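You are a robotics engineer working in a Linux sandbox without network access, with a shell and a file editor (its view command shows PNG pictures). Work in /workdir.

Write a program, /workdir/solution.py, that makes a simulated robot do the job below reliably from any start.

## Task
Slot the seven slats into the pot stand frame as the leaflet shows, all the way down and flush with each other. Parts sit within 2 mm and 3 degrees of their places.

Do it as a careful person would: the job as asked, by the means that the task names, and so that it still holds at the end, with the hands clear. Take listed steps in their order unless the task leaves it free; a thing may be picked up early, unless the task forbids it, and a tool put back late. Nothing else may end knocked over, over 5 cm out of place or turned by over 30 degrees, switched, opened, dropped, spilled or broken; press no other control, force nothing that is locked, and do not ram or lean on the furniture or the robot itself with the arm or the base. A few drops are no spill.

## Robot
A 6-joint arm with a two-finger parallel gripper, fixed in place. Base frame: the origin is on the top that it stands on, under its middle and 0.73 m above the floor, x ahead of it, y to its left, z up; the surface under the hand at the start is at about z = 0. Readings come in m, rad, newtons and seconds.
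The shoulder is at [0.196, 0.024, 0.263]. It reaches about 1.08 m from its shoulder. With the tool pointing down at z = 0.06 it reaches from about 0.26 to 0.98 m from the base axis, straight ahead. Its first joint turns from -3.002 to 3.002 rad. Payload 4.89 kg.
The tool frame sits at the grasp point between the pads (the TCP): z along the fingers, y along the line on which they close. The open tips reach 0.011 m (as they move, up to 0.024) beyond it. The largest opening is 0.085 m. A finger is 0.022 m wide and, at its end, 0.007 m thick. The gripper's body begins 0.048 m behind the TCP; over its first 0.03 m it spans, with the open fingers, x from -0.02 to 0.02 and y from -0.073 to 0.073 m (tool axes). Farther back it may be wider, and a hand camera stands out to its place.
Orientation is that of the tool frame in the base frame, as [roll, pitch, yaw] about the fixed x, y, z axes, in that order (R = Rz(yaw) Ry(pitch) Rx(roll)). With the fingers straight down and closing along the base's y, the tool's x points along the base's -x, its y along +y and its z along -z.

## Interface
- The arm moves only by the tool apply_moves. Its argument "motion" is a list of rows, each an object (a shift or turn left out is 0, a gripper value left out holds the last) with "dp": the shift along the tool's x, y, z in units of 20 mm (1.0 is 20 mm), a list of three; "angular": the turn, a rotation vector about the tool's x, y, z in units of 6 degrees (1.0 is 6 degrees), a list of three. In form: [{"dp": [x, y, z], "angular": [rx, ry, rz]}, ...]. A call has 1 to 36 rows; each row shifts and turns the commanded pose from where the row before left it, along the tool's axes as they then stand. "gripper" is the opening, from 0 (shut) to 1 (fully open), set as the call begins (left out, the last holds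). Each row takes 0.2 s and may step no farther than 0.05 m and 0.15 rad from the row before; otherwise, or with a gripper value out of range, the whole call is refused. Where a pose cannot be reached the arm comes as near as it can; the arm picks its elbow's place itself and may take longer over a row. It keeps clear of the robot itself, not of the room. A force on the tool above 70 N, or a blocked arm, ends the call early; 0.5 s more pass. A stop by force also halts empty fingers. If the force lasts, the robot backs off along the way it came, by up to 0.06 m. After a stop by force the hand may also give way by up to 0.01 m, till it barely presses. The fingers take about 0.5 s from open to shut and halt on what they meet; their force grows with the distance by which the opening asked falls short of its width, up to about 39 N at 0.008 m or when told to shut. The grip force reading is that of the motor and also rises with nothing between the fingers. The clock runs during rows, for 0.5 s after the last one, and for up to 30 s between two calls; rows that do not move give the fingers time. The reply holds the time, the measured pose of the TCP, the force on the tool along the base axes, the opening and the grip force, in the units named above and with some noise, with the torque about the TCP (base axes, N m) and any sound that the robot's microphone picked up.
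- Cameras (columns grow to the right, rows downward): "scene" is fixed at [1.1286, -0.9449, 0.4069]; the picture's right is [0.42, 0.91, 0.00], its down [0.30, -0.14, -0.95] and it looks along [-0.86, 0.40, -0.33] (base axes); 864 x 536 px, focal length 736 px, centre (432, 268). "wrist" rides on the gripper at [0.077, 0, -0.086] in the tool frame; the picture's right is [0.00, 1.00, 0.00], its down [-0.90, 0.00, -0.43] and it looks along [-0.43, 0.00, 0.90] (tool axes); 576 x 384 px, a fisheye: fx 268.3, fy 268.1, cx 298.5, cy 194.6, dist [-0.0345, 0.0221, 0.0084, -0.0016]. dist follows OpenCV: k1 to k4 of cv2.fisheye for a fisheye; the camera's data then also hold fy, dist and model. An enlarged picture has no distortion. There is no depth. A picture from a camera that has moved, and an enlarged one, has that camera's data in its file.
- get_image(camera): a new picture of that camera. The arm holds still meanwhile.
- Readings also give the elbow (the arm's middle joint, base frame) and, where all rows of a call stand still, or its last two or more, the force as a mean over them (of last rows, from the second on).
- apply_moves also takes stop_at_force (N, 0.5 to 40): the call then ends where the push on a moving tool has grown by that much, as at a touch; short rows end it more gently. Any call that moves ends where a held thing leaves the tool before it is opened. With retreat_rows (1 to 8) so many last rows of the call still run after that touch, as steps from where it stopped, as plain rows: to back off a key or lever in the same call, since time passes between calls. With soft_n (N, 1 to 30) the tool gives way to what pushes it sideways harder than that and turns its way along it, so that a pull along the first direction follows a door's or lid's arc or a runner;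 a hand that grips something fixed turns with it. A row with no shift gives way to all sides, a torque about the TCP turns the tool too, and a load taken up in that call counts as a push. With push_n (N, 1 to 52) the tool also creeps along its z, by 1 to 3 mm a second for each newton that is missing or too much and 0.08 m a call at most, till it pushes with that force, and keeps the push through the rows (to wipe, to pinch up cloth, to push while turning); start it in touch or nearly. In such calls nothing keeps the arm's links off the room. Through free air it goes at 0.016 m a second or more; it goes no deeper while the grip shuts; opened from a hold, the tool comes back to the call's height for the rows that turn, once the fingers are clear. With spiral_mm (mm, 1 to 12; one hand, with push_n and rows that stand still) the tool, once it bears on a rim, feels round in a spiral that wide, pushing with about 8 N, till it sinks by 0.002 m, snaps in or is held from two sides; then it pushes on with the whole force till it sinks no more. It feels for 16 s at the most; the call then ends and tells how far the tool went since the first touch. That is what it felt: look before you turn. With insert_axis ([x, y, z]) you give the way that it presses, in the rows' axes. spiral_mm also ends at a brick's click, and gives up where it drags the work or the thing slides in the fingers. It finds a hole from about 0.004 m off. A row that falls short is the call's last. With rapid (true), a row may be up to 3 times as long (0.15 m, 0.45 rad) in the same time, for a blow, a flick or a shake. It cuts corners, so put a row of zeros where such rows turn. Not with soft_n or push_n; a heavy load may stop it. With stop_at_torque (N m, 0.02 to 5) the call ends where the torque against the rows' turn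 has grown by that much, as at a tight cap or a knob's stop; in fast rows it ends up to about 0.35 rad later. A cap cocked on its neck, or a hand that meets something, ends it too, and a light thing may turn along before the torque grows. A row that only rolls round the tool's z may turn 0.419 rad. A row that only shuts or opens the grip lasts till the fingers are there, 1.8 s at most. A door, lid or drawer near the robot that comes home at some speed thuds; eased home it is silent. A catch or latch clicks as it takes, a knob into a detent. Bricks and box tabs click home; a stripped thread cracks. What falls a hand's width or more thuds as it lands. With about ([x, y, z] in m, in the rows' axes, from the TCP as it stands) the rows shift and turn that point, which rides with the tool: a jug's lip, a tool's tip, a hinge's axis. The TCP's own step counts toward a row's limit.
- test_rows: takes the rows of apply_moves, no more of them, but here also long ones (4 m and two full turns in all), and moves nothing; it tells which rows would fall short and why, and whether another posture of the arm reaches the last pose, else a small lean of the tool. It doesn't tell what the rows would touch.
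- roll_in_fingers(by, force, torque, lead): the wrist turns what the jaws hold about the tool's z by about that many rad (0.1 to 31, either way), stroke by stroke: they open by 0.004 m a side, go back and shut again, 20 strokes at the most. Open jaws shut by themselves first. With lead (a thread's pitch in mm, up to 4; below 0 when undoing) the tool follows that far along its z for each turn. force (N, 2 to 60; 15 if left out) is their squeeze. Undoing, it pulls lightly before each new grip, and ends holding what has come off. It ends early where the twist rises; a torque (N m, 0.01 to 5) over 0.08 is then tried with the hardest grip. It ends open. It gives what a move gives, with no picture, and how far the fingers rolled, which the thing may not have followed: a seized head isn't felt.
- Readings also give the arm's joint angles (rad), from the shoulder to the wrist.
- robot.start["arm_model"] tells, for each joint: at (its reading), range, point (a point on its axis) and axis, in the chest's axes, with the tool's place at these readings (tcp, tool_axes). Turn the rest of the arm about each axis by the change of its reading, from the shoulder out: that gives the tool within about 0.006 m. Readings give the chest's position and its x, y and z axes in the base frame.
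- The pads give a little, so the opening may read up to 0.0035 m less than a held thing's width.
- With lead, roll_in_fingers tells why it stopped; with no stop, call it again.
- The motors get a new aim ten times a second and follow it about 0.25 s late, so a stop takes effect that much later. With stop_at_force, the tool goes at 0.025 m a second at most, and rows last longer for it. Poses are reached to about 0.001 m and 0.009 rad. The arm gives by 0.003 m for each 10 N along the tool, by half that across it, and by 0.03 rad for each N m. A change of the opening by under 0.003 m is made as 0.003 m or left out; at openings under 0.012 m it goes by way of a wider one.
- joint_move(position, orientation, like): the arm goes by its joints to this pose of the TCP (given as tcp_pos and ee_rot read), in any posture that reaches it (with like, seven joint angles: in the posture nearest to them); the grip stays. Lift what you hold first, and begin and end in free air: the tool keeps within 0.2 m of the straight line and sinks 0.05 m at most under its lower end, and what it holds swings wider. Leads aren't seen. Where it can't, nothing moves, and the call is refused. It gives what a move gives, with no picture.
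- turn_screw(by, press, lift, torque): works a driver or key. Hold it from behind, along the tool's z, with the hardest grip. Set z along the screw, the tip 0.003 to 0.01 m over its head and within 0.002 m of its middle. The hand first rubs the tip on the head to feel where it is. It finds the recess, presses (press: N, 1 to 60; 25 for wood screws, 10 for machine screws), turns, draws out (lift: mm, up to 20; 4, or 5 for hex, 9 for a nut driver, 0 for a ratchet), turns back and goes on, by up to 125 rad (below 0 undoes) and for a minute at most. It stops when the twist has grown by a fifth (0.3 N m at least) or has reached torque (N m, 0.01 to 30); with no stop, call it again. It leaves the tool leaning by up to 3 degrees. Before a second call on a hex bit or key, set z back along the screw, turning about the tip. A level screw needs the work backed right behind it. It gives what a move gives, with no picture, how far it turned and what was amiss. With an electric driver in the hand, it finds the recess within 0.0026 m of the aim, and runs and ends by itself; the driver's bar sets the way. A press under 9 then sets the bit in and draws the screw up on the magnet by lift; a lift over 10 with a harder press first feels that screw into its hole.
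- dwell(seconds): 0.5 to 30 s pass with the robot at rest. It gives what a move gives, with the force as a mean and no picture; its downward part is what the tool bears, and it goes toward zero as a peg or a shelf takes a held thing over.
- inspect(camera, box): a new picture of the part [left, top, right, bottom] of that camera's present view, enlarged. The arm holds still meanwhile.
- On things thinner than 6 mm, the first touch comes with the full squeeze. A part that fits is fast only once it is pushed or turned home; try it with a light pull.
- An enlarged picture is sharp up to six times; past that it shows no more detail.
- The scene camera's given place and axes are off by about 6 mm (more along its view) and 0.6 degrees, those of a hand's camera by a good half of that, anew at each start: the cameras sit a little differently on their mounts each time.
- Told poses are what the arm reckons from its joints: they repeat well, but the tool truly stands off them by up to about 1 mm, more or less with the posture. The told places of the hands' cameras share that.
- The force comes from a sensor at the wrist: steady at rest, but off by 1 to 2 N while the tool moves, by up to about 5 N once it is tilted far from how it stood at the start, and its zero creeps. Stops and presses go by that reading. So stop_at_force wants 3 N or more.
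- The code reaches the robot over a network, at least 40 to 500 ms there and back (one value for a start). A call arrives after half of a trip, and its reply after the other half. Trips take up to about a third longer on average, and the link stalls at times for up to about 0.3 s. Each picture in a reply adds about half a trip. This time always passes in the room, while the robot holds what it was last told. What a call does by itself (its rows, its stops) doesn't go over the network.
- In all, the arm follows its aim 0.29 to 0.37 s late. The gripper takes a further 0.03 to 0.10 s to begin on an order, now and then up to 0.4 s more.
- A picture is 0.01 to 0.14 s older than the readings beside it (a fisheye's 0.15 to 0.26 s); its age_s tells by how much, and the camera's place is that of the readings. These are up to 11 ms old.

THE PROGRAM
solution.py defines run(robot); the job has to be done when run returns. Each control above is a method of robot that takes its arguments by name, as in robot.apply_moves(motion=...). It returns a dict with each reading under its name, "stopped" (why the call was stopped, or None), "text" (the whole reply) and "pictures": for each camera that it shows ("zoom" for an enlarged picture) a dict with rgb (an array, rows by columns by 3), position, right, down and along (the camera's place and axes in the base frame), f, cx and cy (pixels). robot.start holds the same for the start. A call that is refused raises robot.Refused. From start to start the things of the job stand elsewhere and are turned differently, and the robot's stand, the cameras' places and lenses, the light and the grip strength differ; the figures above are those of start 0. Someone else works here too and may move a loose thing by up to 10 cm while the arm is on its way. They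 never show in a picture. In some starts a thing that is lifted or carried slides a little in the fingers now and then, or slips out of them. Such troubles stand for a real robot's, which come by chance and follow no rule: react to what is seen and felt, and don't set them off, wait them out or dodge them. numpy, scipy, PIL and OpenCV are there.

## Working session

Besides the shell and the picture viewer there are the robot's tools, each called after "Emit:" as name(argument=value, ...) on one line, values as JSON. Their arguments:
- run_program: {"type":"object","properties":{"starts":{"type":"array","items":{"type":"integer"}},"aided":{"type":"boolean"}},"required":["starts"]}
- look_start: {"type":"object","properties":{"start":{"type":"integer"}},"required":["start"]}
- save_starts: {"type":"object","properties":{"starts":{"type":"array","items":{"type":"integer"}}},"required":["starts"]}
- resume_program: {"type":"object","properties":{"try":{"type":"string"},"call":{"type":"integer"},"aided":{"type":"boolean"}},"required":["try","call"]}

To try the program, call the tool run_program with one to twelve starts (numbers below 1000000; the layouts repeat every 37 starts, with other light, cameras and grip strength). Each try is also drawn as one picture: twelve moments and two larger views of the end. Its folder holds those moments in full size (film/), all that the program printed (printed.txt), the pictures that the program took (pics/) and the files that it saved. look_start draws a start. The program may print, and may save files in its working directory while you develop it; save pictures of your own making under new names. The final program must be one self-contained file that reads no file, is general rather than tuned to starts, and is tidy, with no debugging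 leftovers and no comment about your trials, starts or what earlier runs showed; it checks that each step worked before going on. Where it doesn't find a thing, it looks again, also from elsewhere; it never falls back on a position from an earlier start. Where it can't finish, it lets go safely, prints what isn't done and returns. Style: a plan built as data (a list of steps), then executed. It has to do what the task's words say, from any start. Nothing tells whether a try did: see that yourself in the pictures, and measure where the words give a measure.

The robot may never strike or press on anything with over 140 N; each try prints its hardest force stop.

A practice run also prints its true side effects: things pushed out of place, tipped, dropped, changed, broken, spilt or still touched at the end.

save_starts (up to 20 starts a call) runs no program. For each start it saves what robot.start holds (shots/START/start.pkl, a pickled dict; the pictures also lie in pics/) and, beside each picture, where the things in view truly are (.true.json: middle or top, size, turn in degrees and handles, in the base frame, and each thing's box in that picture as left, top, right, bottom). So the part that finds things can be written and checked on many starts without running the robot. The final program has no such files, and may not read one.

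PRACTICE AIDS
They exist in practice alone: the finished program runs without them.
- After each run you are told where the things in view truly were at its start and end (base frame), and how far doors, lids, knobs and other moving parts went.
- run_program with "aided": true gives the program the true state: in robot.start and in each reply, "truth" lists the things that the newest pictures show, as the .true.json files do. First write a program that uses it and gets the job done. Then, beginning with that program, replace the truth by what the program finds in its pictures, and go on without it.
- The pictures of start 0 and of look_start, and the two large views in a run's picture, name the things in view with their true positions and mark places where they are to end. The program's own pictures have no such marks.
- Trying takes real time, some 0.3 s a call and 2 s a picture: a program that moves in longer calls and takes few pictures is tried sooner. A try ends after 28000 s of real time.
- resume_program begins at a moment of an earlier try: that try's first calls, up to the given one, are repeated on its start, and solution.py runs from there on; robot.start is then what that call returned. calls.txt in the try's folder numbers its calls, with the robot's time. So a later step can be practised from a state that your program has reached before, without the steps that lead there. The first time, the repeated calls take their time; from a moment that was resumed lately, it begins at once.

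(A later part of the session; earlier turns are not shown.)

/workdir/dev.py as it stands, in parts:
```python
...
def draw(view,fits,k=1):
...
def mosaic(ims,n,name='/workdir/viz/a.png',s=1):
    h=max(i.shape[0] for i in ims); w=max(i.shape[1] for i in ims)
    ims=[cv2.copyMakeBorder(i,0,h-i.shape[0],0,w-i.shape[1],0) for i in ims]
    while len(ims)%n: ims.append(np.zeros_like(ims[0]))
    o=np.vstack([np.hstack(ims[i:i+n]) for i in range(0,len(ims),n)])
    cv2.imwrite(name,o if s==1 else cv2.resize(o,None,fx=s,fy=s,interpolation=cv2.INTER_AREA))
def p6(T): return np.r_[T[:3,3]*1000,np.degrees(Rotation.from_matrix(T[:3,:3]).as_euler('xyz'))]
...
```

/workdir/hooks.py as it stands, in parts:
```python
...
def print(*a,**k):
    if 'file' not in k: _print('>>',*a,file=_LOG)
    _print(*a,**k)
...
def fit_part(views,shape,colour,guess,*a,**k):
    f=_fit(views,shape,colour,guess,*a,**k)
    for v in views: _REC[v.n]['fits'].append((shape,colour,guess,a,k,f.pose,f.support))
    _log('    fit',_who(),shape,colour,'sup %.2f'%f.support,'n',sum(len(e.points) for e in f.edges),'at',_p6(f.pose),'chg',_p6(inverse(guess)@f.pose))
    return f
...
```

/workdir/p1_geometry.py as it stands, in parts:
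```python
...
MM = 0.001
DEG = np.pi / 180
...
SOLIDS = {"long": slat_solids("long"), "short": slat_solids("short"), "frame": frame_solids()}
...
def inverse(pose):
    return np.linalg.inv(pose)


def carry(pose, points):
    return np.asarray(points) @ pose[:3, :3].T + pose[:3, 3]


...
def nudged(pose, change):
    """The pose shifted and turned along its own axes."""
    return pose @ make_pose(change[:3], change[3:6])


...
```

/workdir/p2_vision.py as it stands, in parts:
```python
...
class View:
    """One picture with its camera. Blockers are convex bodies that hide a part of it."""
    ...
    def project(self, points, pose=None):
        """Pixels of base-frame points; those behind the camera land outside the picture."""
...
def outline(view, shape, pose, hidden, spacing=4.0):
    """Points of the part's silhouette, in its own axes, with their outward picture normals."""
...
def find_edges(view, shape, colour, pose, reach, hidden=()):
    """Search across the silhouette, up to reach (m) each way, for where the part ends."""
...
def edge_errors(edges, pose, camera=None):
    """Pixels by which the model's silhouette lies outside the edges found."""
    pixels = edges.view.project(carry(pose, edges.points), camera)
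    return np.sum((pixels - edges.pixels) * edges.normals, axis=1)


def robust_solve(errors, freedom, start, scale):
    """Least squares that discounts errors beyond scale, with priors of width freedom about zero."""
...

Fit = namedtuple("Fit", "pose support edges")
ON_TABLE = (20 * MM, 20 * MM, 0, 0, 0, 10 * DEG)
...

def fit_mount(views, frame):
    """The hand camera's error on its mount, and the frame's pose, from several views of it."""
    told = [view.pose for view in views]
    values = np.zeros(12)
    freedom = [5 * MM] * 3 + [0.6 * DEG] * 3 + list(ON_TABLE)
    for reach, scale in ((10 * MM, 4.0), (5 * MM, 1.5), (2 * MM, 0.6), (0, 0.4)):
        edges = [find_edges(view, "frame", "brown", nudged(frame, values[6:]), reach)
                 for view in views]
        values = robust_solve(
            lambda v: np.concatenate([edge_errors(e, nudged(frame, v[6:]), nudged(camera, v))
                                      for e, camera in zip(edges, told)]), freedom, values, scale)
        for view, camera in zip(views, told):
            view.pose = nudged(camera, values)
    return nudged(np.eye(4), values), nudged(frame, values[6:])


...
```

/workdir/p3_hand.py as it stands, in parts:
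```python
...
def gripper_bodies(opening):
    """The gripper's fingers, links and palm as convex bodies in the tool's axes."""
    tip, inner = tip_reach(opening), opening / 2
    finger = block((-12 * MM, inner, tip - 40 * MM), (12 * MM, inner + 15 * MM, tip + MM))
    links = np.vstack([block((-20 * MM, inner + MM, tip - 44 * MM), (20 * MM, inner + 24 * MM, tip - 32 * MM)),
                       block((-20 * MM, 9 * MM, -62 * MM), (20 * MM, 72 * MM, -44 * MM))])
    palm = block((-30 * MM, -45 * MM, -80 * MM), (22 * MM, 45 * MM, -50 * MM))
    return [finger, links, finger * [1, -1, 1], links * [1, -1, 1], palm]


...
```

View /workdir/start0/pics/000_scene.png

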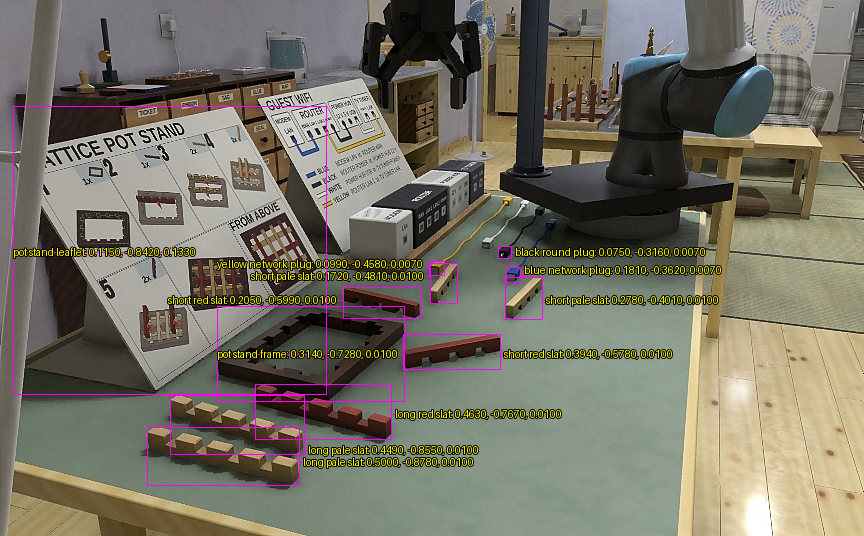

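```bash
cd /workdir && ls runs; for d in runs/00[5-8]*; do echo == $d; head -c 2500 $d/printed.txt; done
```

```text
002_start1
004_start0
005_start0
006_start0
007_start1
007_start3
008_start0
009_start0
== runs/005_start0
go err [-0.2  0.3  0.2] [0.11 0.22 0.09] None [-0.1, -0.1, 0.1] 0.0853 2.3
 2.3 [0.4998, -0.5497, 0.1502] [-3.14, -0.004, 2.288] [-0.1, -0.1, 0.1] [0.02, -0.01, -0.01] 0.0853 0.0 None
zero 3.9 [0.4998, -0.5498, 0.1502] [3.142, -0.002, 2.29] [0.1, 0.0, 0.0] [0.01, 0.02, 0.0] 0.0853 0.1 None
zero 5.5 [0.4997, -0.5498, 0.1502] [3.142, -0.002, 2.29] [0.0, -0.2, -0.1] [0.04, 0.02, -0.02] 0.0853 0.0 None
dwell 7.5 [0.4997, -0.5498, 0.1502] [3.142, -0.002, 2.29] [-0.1, -0.2, 0.0] [0.03, -0.01, 0.0] 0.0853 0.0 None
[0.01, 0, 0] [0. 0. 0.] [0. 0. 0.]
[0.01, 0, 0] [-0.07  0.08 -0.  ] [0. 0. 0.]
[0.01, 0, 0] [0. 0. 0.] [0. 0. 0.]
[0.025, 0, 0] [ 0.88 -0.55  0.  ] [0. 0. 0.]
[0.025, 0, 0] [0.01 0.14 0.1 ] [0. 0. 0.]
[-0.025, 0, 0] [0. 0. 0.] [0. 0. 0.]
[-0.025, 0, 0] [-0.89  0.41 -0.  ] [0. 0. 0.]
[0, 0.025, 0] [ 0.06  0.85 -0.  ] [0. 0. 0.]
[0, 0.025, 0] [-0.   0.   0.1] [0. 0. 0.]
[0, -0.025, 0] [0. 0. 0.] [0. 0. 0.]
[0, 0, 0.025] [0. 0. 0.] [0. 0. 0.]
[0, 0, 0.025] [ 0.42 -0.03  0.8 ] [0. 0. 0.]
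[0, 0, -0.025] [-0.21 -0.06 -0.7 ] [0. 0. 0.]
ang [0, 0, 0.03] [-0.   0.   0.1] [0.01 0.   0.52]
ang [0, 0, 0.03] [0. 0. 0.] [0. 0. 0.]
ang [0, 0, 0.03] [0. 0. 0.] [0. 0. 0.]
ang [0, 0, -0.03] [0. 0. 0.] [0. 0. 0.]
ang [0, 0, -0.03] [0. 0. 0.] [0. 0. 0.]
ang [0, 0.05, 0] [0. 0. 0.] [0. 0. 0.]
ang [0, 0.05, 0] [0.08 0.07 0.1 ] [-0.24  0.69  0.  ]
ang [0, -0.05, 0] [-0.07 -0.06 -0.2 ] [ 0.24 -0.69 -0.  ]
ang [0.05, 0, 0] [0.08 0.07 0.2 ] [0. 0. 0.]
ang [0.05, 0, 0] [ 0.05 -0.22  0.  ] [ 0.63  0.29 -0.  ]
go err [ 0.4 -0.2 -0.2] [0.07 0.09 0.21] None [0.2, -0.5, -0.1] 0.0853 40.7
go err [ 0.4 -0.1  0.2] [-0.02  0.02  0.21] None [0.1, -0.5, 0.0] 0.0853 42.1
go err [-0.9  0.2  0.4] [-0.17 -0.42 -0.31] None [-0.2, -0.5, 0.6] 0.0853 43.4
go err [ 0.2 -0.3 -0.8] [0.03 0.14 0.21] None [0.2, -0.5, 0.3] 0.0853 44.8
g1 46.2 [0.5002, -0.5503, 0.0592] [-3.14, -0.002, 2.29] [0.1, -0.4, 0.0] [0.06, 0.03, 0.02] 0.0853 0.0 None
go err [-0.2  0.8  0.6] [ 0.03  0.14 -0.31] None [0.1, -0.5, 0.2] 0.0853 47.5
go err [ 0.9 -0.1  5.9] [0.03 0.14 0.21] stopped in row 14: the force on the tool changed by as much as was asked; the commanded pose now lies on the row's line, as far along as the tool got [-0.3, -0.9, 0.6] 0.0853 51.3
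clock: 51.3
touch 51.3 [0.5009, -0.5501, 0.0109] [-3.14, -0.002, 2.29] [-0.3, -0.9, 0.6] [0.08, -0.02, 0.01] 0.0853 0.6 stopped in row 14: the force on the tool changed by as much as was asked; the commanded pose now lies on the row's line, as far along as the tool got
dwell== runs/006_start0
== runs/007_start1
go err [-0.1 -0.2  0.1] [-0.06 -0.   -0.  ]  [0.1, 0.8, 1.2] 0.0853 1.1
go err [-1.2  0.3 -0.2] [ 0.23 -0.06 -0.18]  [0.8, 1.3, 0.2] 0.0853 4.2
go err [-0.5  0.5 -0.6] [ 0.15  0.02 -0.13]  [0.4, 1.1, 0.8] 0.0853 6.5
go err [-0.6  0.4 -0.2] [ 0.15  0.02 -0.13]  [0.5, 1.0, 1.0] 0.0853 7.7
go err [-0.6  0.2  0.1] [ 0.15  0.02 -0.13]  [0.1, 0.5, 0.3] 0.0853 10.7
go err [-0.7  0.1  0.3] [ 0.15  0.02 -0.13]  [-0.1, 0.7, 0.2] 0.0853 12.0
go err [-0.6  0.  -0.4] [-0.02 -0.09 -0.17]  [0.8, 0.8, -0.3] 0.0853 16.0
go err [-0.6  0.  -0.6] [-0.02 -0.09 -0.11]  [0.8, 0.7, -0.3] 0.0853 17.3
go err [-0.7  0.3  0.4] [ 0.02  0.01 -0.1 ]  [0.2, 1.0, 1.2] 0.0853 21.4
go err [-0.7  0.3  0.5] [0.02 0.01 0.01]  [0.1, 0.8, 1.4] 0.0853 22.6
go err [-0.8  0.1  0.3] [ 0.06 -0.06 -0.32]  [0.7, 0.7, -0.2] 0.0853 26.8
go err [-0.8  0.2 -0.1] [ 0.15  0.02 -0.21]  [0.6, 0.7, -0.1] 0.0853 28.0
go err [-0.4  0.1 -0.3] [ 0.23 -0.06 -0.21]  [0.0, 1.0, 0.5] 0.0853 30.9
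go err [-0.3  0.   0. ] [ 0.15  0.02 -0.21]  [-0.1, 0.9, 0.3] 0.0853 32.1
go err [-0.9  0.  -0.7] [ 0.23  0.07 -0.11]  [0.1, 1.1, 0.2] 0.0853 37.0
go err [-1.  -0.2 -0.4] [ 0.15 -0.01 -0.22]  [0.6, 1.0, 0.5] 0.0853 38.5
go err [-0.88 -0.14  0.  ] [ 0.15 -0.01 -0.22]  [0.1, 1.1, 0.1] 0.0853 40.6
go err [-0.78  0.06  0.1 ] [ 0.15 -0.01 -0.22]  [0.0, 1.1, 0.0] 0.0853 41.8
go err [-0.47  0.47 -0.1 ] [ 0.06  0.07 -0.22]  [0.9, 0.4, 0.0] 0.0853 44.1
go err [-0.4  -0.17  0.  ] [ 0.03 -0.27 -0.21]  [0.1, 0.9, 0.0] 0.0853 47.7
go err [-0.3  -0.27 -0.4 ] [ 0.07 -0.23 -0.32]  [0.6, 1.5, -0.1] 0.0853 49.2
go err [-0.3  -0.37 -0.1 ] [ 0.07 -0.23 -0.32]  [0.5, 1.3, -0.2] 0.0853 50.4
go err [-0.1  -0.37  0.1 ] [-0.05 -0.19 -0.32]  [0.9, 1.1, 0.2] 0.0853 53.3
go err [0.5 0.8 0. ] [ 0.1  -0.06 -0.29]  [-0.1, 0.1, 0.4] 0.0853 57.0
go err [ 0.   0.5 -0.6] [ 0.23  0.05 -0.23]  [0.5, 0.1, 0.4] 0.0853 58.4
go err [ 0.16  0.92 -0.7 ] [ 0.07  0.06 -0.23]  [0.5, 0.9, 0.9] 0.0853 60.5
go err [ 0.26  0.92 -0.8 ] [-0.06  0.1  -0.23]  [0.4, 0.6, 0.6] 0.0853 61.7
go err [ 0.84  1.4  -0.8 ] [-0.14  0.19 -0.23]  [0.3, 1.5, 0.4] 0.0853 64.0
go err [ 0.5   0.94 -0.4 ] [-0.23 -0.08 -0.28]  [0.9, 0.8, 0.3] 0.0853 67.6
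go err [ 0.7   0.84 -0.6 ] [-0.07 -0.09 -0.39]  [0.7, 1.0, 0.0] 0.0853 69.1
go err [ 0.7   0.74 -0.2 ] [-0.23 -0.08 -0.39]  [0.4, 1.1, 0.5] 0.0853 70.3
go err [0.7  0.74 0.1 ] [-0.23 -0.08 -0.39]  [0.1, 1.2, 0.2] 0.0853 73.2
== runs/007_start3
go err [ 0.  -0.1  0. ] [0. 0. 0.]  [0.4, -0.4, 0.0] 0.0851 1.3
go err [ 0.2 -0.8 -0.8] [ 0.02 -0.02  0.22]  [0.6, -0.1, 0.1] 0.0851 4.6
go err [-0.1  0.2  0.2] [-0.15 -0.02  0.33]  [0.1, -0.2, 1.1] 0.0851 6.0
go err [0.  0.2 0.5] [-0.15 -0.02  0.33]  [0.2, -0.3, 1.1] 0.0851 6.9
go err [0.2 0.  0.2] [-0.15 -0.02  0.33]  [0.1, -0.3, 1.0] 0.0851 8.5
go err [0.2 0.  0.6] [-0.15 -0.02  0.33]  [0.2, -0.1, 0.9] 0.0851 9.4
go err [ 0.2 -0.7  0.3] [ 0.06 -0.23 -0.  ]  [0.3, -0.2, 0.3] 0.0851 12.1
go err [ 0.2 -0.6  0.1] [-0.02 -0.09  0.  ]  [0.5, -0.3, 0.1] 0.0851 13.0
go err [ 0.   0.  -0.1] [ 0.03  0.01 -0.1 ]  [0.4, 0.0, 1.1] 0.0851 15.8
go err [ 0.1  0.  -0.1] [ 0.03  0.01 -0.16]  [0.3, 0.0, 0.8] 0.0851 16.7
go err [ 0.3 -0.2  0.2] [-0.23  0.06 -0.21]  [0.3, 0.2, -0.3] 0.0851 19.4
go err [ 0.2 -0.2  0.1] [-0.23  0.06 -0.09]  [0.3, 0.1, -0.1] 0.0851 20.3
go err [ 0.4 -0.2 -0.4] [ 0.11  0.06 -0.09]  [0.4, 0.0, 0.8] 0.0851 21.9
go err [ 0.4 -0.2  0.1] [ 0.02 -0.02 -0.09]  [0.2, -0.3, 0.9] 0.0851 22.8
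go err [-164.1 -143.3    7.5] [ -0.32  -0.23 126.04]  [-0.4, -0.4, 0.2] 0.0851 24.9
go err [-164.1 -143.7    7.5] [ -0.32  -0.23 126.04]  [0.1, 0.5, 0.9] 0.0851 26.0
go err [-169.7 -135.1    7.1] [ -0.32  -0.23 126.04]  [0.0, -0.6, 1.0] 0.0851 27.2
go err [-169.8 -135.2    7.4] [ -0.32  -0.23 126.04]  [0.2, -0.6, 1.1] 0.0851 28.1
go err [ -89.99 -246.86    7.6 ] [ -0.24  -0.35 126.04]  [0.2, 0.0, 0.0] 0.0851 29.5
go err [-112.79 -291.21    7.6 ] [ 4.2000e-01 -7.0000e-02 -1.4396e+02]  [0.1, 0.5, -0.1] 0.0851 30.4
go err [-112.39 -291.21    7.5 ] [ 4.2000e-01 -7.0000e-02 -1.4396e+02]  [0.0, -0.6, 1.0] 0.0851 31.6
go err [-112.29 -291.11    7.6 ] [ 4.2000e-01 -7.0000e-02 -1.4396e+02]  [0.0, -0.5, 1.2] 0.0851 32.5
go err [-112.59 -291.41    8.  ] [   0.39   -0.22 -143.96]  [0.5, -0.3, 0.0] 0.0851 34.0
go err [-172.3   23.6    7.2] [   0.76   -0.58 -143.91]  [0.4, -0.5, 0.5] 0.0851 35.7
go err [-171.    23.8    7.6] [   0.78   -0.28 -143.91]  [0.0, -0.7, 1.1] 0.0851 36.8
go err [-167.9    68.39    7.6 ] [   0.41   -0.18 -143.92]  [0.1, -0.7, 0.9] 0.0851 38.0
go err [-167.9    68.39    7.6 ] [   0.26   -0.17 -143.92]  [0.2, -0.6, 1.0] 0.0851 38.9
go err [-178.04  -78.2     7.6 ] [ 1.2000e-01 -1.0000e-02 -1.4392e+02]  [0.2, -0.1, 0.0] 0.0851 40.3
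go err [-83.58 -84.43   7.5 ] [   0.37   -0.15 -143.79]  [0.3, -0.3, 0.9] 0.0851 43.6
go err [-83.38 -84.63   7.1 ] [   0.37   -0.15 -143.91]  [0.4, -0.2, 0.9] 0.0851 44.7
go err [-83.48 -84.73   7.2 ] [   0.37   -0.15 -143.91]  [0== runs/008_start0
go err [-0.4 -0.5  0.2] [-0.15 -0.01 -0.02]  [0.1, -0.3, -0.1] 0.0853 2.4
go err [ 0.5  0.1 -0.1] [-0.15 -0.01 -0.02]  [-0.3, -0.1, -0.1] 0.0853 4.4
go err [0.5 0.3 0. ] [-0.15 -0.01 -0.02]  [0.0, 0.1, 0.0] 0.0853 5.7
go err [0.5 0.3 0. ] [-0.15 -0.01 -0.02]  [-0.1, -0.2, 0.2] 0.0853 7.1
go err [ 0.2  0.3 -0.1] [-0.15 -0.01 -0.02]  [-0.1, 0.2, -0.1] 0.0853 9.1
go err [0.2 0.3 0. ] [-0.15 -0.01 -0.02]  [-0.3, 0.1, 0.0] 0.0853 10.6
go err [-0.1  0.3 -0.1] [-0.15 -0.01 -0.02]  [-0.2, -0.2, 0.1] 0.0853 12.8
go err [-0.1  0.3  0. ] [-0.15 -0.01 -0.02]  [-0.3, -0.2, 0.1] 0.0853 14.1
go err [ 0.3  0.  -0.1] [-0.15 -0.01 -0.02]  [0.0, 0.3, 0.3] 0.0853 16.2
go err [ 0.3  0.  -0.1] [-0.15 -0.01 -0.02]  [0.0, 0.2, 0.4] 0.0853 17.5
go err [ 0.   0.  -0.1] [-0.15 -0.01 -0.02]  [0.0, 0.3, 0.2] 0.0853 19.5
go err [ 0.   0.  -0.1] [-0.15 -0.01 -0.02]  [-0.2, 0.3, 0.1] 0.0853 20.9
go err [-0.3  0.  -0.1] [-0.15 -0.01 -0.02]  [-0.3, 0.1, 0.3] 0.0853 23.0
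go err [-0.3  0.  -0.1] [-0.15 -0.01 -0.02]  [-0.4, 0.3, 0.3] 0.0853 24.3
go err [-0.6  0.  -0.1] [-0.15 -0.01 -0.02]  [-0.2, 0.3, 0.2] 0.0853 26.4
go err [-0.6  0.  -0.1] [-0.15 -0.01 -0.02]  [-0.1, 0.2, -0.1] 0.0853 27.8
go err [ 0.1 -0.4 -0.2] [-0.15 -0.01 -0.02]  [0.0, -0.1, 0.1] 0.0853 29.9
go err [ 0.1 -0.5 -0.1] [-0.15 -0.01 -0.02]  [-0.1, -0.2, -0.2] 0.0853 31.3
go err [-0.2 -0.5 -0.1] [-0.15 -0.01 -0.02]  [0.1, -0.2, 0.1] 0.0853 33.3
go err [-0.2 -0.5 -0.1] [-0.15 -0.01 -0.02]  [-0.1, -0.3, 0.1] 0.0853 34.7
go err [-0.5 -0.5 -0.1] [-0.15 -0.01 -0.02]  [0.3, -0.5, 0.2] 0.0853 36.8
go err [-0.5 -0.5 -0.1] [-0.15 -0.01 -0.02]  [0.5, -0.4, -0.1] 0.0853 38.1
go err [ 0.  -0.7  0. ] [-0.15 -0.01 -0.02]  [-0.3, -0.2, -0.3] 0.0853 40.2
go err [ 0.  -0.6 -0.1] [-0.15 -0.01 -0.02]  [-0.2, -0.2, -0.2] 0.0853 41.6
go err [ 0.  -0.6 -0.1] [-0.15 -0.01 -0.22]  [-0.1, -0.2, 0.0] 0.0853 43.7
go err [ 0.  -0.6 -0.1] [-0.15 -0.01 -0.22]  [-0.4, -0.2, -0.4] 0.0853 45.0
go err [ 0.  -0.6 -0.1] [-0.15 -0.01  0.09]  [-0.1, -0.1, -0.2] 0.0853 47.1
go err [ 0.  -0.6 -0.1] [-0.15 -0.01  0.09]  [0.0, -0.2, -0.1] 0.0853 48.5
go err [ 0.  -0.6 -0.1] [-0.15 -0.01 -0.11]  [-0.1, -0.3, 0.0] 0.0853 50.6
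go err [ 0.  -0.6 -0.1] [-0.15 -0.01 -0.11]  [-0.3, -0.2, 0.0] 0.0853 52.0
go err [ 0.  -0.6 -0.1] [-0.15 -0.01 -0.31]  [0.1, -0.1, -0.2] 0.0853 54.1
go err [ 0.  -0.6 -0.1] [-0.15 -0.01 -0.31]  [0.1, -0.3, -0.2] 0.0853 55.5
go err [ 0.  -0.7 -0.1] [-0.15 -0.01 -0.02]  [-0.1, -0.1, -0.4] 0.0853 57.6
go err [ 0.  -0.7 -0.1] [-0.15 -0.01 -0.02]  [-0
```

```bash
cd /workdir && cat >> dev.py <<'EOF'
def loadrec(run):
    run=glob.glob(f'/workdir/runs/{run}*')[0]
    return pickle.load(open(run+'/rec.pkl','rb'))
def recview(r):
    pic=dict(r['pic']); pic['rgb']=cv2.imdecode(r['jpg'],1)[...,::-1].copy()
    return View(pic,r['pose'],r['blockers'])
def refit(r,v=None):
    v=v or recview(r)
    return v,[(s,fit_part([v],s,c,g,*a,**k)) for s,c,g,a,k,_,_ in r['fits']]
EOF
cat > t4.py <<'EOF'
from dev import *
R=loadrec('009')
ims=[]
for n in (15,16):
    v,f=refit(R[n]); ims.append(draw(v,f,2))
mosaic(ims,2,s=0.85)
EOF
python3 t4.py
```

```text
(no output)
```

View /workdir/viz/a.png

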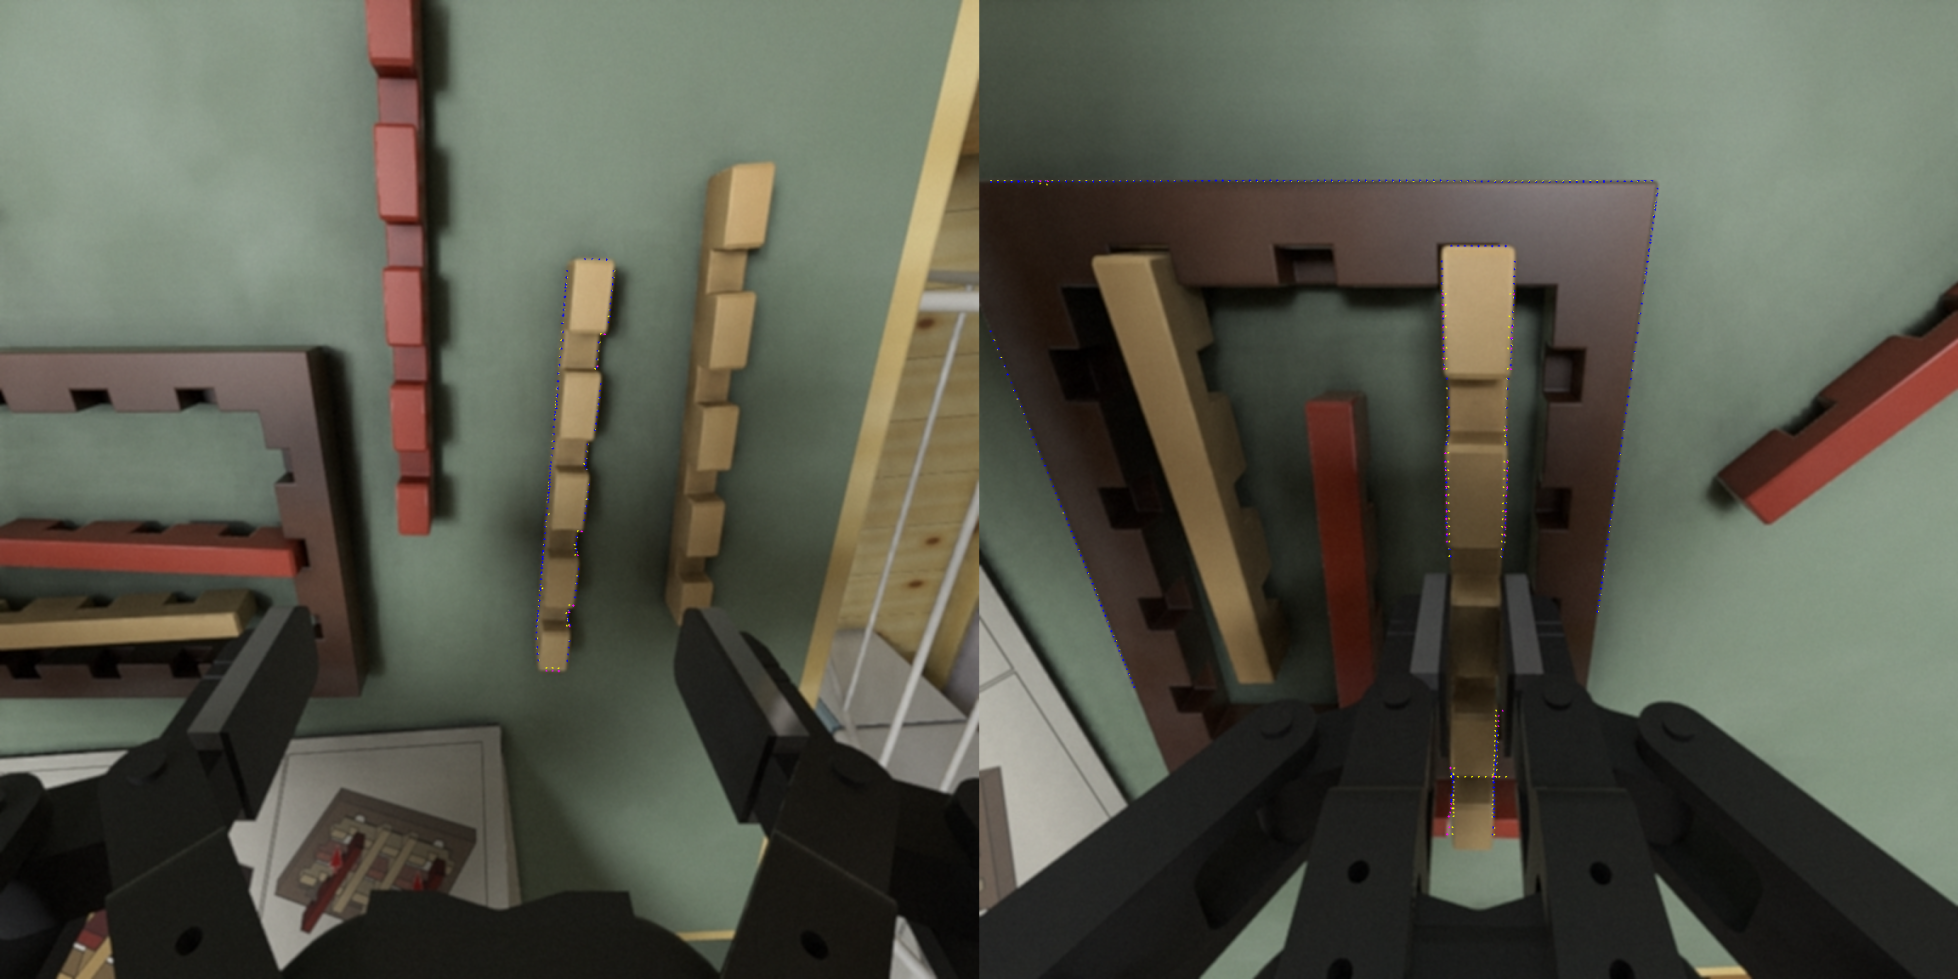

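```bash
cd /workdir && cat > t5.py <<'EOF'
from dev import *
R=loadrec('009')
r=R[16]; v=recview(r); print({k:x for k,x in r['pic'].items()})
s,c,g,a,k,pose,sup=r['fits'][1]
print(p6(g),p6(pose))
# palm edge ray
T=inverse(r['tool'])@v.pose
for row in (905,848):
    px=np.array([(1473-979)/1.7,row/1.7]); d=T[:3,:3]@np.r_[(px-v.centre)/v.focal,1]; print(row,d, d[2]/d[0], T[:3,3])
for x in (75,70,65,45,35,30):
    P=v.project(carry(g,[[x*MM,y*MM,9.5*MM] for y in (-6,6)])); print(x,P.ravel(), P[1,0]-P[0,0])
    row=int(round(P[0,1])); lo,hi=sorted(P[:,0])
    if x in(70,35):
        for e in (lo,hi):
            c0=int(e)-6; print(c0); print(v.rgb[row-2:row+3,c0:c0+14].mean(0).T.round(0))
EOF
python3 t5.py
```

```text
{'position': array([ 0.29, -0.64,  0.15]), 'right': array([0.76, 0.65, 0.  ]), 'down': array([ 0.58, -0.68,  0.45]), 'along': array([ 0.29, -0.34, -0.89]), 'f': 296.5, 'cx': 289.1, 'cy': 303.5, 'age_s': 0.216}
[ 342.32 -705.07   42.33   -0.09    0.19  130.58] [ 342.03 -705.24   45.5    -0.38    1.74  130.48]
905 [-1.13  0.01  0.57] -0.5039561812922129 [ 0.08 -0.   -0.08]
848 [-1.03  0.01  0.62] -0.601491697263302 [ 0.08 -0.   -0.08]
75 [314.57 170.75 273.07 170.65] -41.506712979802955
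70 [313.88 189.19 273.43 189.09] -40.45208566503982
267
[[ 56.  53.  51.  50.  53.  87. 139. 168. 176. 178. 179. 178. 177. 178.]
 [ 62.  59.  56.  54.  52.  77. 121. 147. 152. 153. 155. 154. 153. 154.]
 [ 53.  51.  48.  43.  37.  55.  90. 109. 112. 114. 115. 114. 114. 114.]]
307
[[175. 175. 175. 175. 175. 166. 134.  97.  81.  78.  77.  76.  76.  74.]
 [150. 150. 150. 150. 151. 146. 121.  93.  85.  85.  85.  85.  85.  82.]
 [110. 109. 109. 109. 111. 109.  92.  75.  73.  77.  78.  78.  76.  74.]]
65 [313.22 206.71 273.77 206.62] -39.44972356403321
45 [310.87 268.91 274.98 268.82] -35.89222977803223
35 [309.86 295.98 275.51 295.9 ] -34.34370781042662
269
[[36. 37. 37. 36. 39. 54. 75. 87. 91. 92. 92. 91. 93. 93.]
 [40. 40. 40. 38. 38. 48. 65. 72. 75. 76. 76. 76. 77. 77.]
 [31. 32. 32. 30. 27. 34. 46. 50. 51. 52. 50. 50. 51. 51.]]
303
[[96. 97. 97. 96. 96. 92. 73. 51. 41. 39. 37. 35. 34. 34.]
 [77. 78. 78. 78. 80. 78. 64. 48. 43. 42. 41. 39. 38. 38.]
 [52. 52. 53. 52. 55. 56. 47. 36. 34. 36. 34. 33. 31. 32.]]
30 [309.38 308.66 275.76 308.58] -33.61849543141352
```

```bash
cd /workdir && python3 - <<'EOF'
import re
s=open('p2_vision.py').read()
old=s[s.index('Fit = namedtuple'):s.index('def fit_mount')]
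new='''Fit = namedtuple("Fit", "pose support ends edges")
ON_TABLE = (20 * MM, 20 * MM, 0, 0, 0, 10 * DEG)
SWELL = 0.3


def fit_part(views, shape, colour, guess, freedom=ON_TABLE, reach=6 * MM, hidden=()):
    """Move the part's model from the guess until its silhouette lies on the pictures' edges.

    Blur may swell the silhouette by a fraction of a pixel. The support is the share of the
    visible silhouette that agrees with an edge; ends is that share at the part's two ends.
    """
    change = np.zeros(7)
    for share, scale in ((1, 3.0), (0.7, 1.5), (0.35, 0.8), (0, 0.5), (0, 0.4)):
        edges = [find_edges(view, shape, colour, nudged(guess, change), reach * share, hidden)
                 for view in views]
        if sum(len(e.points) for e in edges) < 12:
            return Fit(guess, 0.0, 0.0, edges)
        change = robust_solve(
            lambda c: np.concatenate([edge_errors(e, nudged(guess, c)) for e in edges]) + c[6],
            [*freedom, SWELL], change, scale)
    pose = nudged(guess, change)
    agreeing = np.vstack([e.points[np.abs(edge_errors(e, pose) + change[6]) < 1.3] for e in edges])
    visible = np.vstack([outline(view, shape, pose, hidden)[0] for view in views])
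    end = np.vstack(SOLIDS[shape])[:, 0].max() - 1.3 * MM
    at_ends = [np.sum(np.abs(points[:, 0]) > end) for points in (agreeing, visible)]
    return Fit(pose, len(agreeing) / max(len(visible), 1), at_ends[0] / max(at_ends[1], 1), edges)


'''
s=s.replace(old,new)
open('p2_vision.py','w').write(s)
s=open('p3_hand.py').read()
s=s.replace("(22 * MM, 45 * MM, -50 * MM))","(22 * MM, 45 * MM, -57 * MM))")
open('p3_hand.py','w').write(s)
EOF
cat > t4.py <<'EOF'
from dev import *
R=loadrec('009')
ims=[]
for n in (10,13,15,16,17,18,19,20,21,22,23):
    r=R[n]; r['blockers']=[carry(r['tool'],b) for b in gripper_bodies(r['opening'])]
    v,f=refit(r)
    for (s,x),o in zip(f,r['fits']): print(n,s,'%.2f %.2f'%(x.support,x.ends),p6(inverse(o[2])@x.pose),p6(x.pose))
    if n in(16,21): ims.append(draw(v,f,2))
mosaic(ims,2,s=0.85)
EOF
python3 t4.py
```

```text
10 frame 0.96 0.93 [0.13 0.04 0.   0.   0.   0.03] [ 313.72 -728.88   10.      0.      0.    130.62]
10 long 0.37 0.33 [-1.86  0.2  -0.37  0.07 -0.08 -0.15] [ 315.32 -731.22   43.93    0.28   -0.08  130.49]
13 frame 1.00 0.99 [ 0.06 -0.3   0.06  0.    0.    0.04] [ 313.9  -728.63   10.08    0.      0.    130.66]
13 long 0.61 0.69 [ 0.73 -0.03  0.68  0.07  1.54 -0.03] [ 286.77 -752.17   43.98    0.17    1.71  130.77]
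15 long 0.93 0.70 [ 4.22  0.71  0.    0.    0.   -1.45] [ 448.61 -855.69   10.      0.      0.     38.55]
16 frame 0.96 0.91 [-0.16  1.3   0.03  0.    0.   -0.01] [ 313.   -729.6    10.14    0.      0.    130.65]
16 long 0.76 1.00 [ 0.09  0.31  0.42 -0.29  0.77 -0.1 ] [ 342.03 -705.21   42.75   -0.38    0.96  130.47]
17 frame 0.97 0.93 [ 0.09  0.16  0.16  0.    0.   -0.03] [ 312.83 -729.65   10.25    0.      0.    130.63]
17 long 0.80 1.00 [ 0.29 -0.15 -1.55  0.11  3.82 -0.02] [ 340.18 -706.18   42.64    0.2     3.73  130.88]
18 frame 0.97 0.93 [-0.58 -0.13 -0.41  0.    0.   -0.1 ] [ 313.3  -730.01    9.81    0.      0.    130.52]
18 long 0.78 0.92 [ 0.26 -0.   -2.33  0.04  0.47  0.02] [ 340.4  -706.31   40.93    0.2     0.19  130.56]
19 long 1.00 1.00 [-0.09  0.04  3.61 -0.    2.16 -0.03] [ 340.7  -706.71   21.44   -0.      2.16  130.49]
20 short 0.86 1.00 [ 3.6  -0.71  0.    0.    0.    3.64] [ 171.74 -481.94   10.      0.      0.    139.64]
21 frame 0.98 1.00 [ 0.03 -0.08  0.4   0.    0.    0.04] [ 313.34 -729.93   10.23    0.      0.    130.56]
21 short 0.72 1.00 [ 0.66  0.29  1.31 -0.02 -0.25 -0.14] [ 302.28 -715.98   44.51   -0.06   -0.14   40.88]
22 frame 0.98 1.00 [ 0.03  0.14 -0.02  0.    0.    0.01] [ 313.21 -730.     10.21    0.      0.    130.57]
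22 short 0.71 1.00 [-0.06 -0.   -0.11 -0.    0.08 -0.03] [ 301.26 -716.16   43.85    0.19   -0.07   40.47]
23 short 0.78 1.00 [-0.02 -0.01  4.95 -0.    4.02 -0.02] [ 301.5  -716.35   23.15   -0.      4.02   40.55]
```

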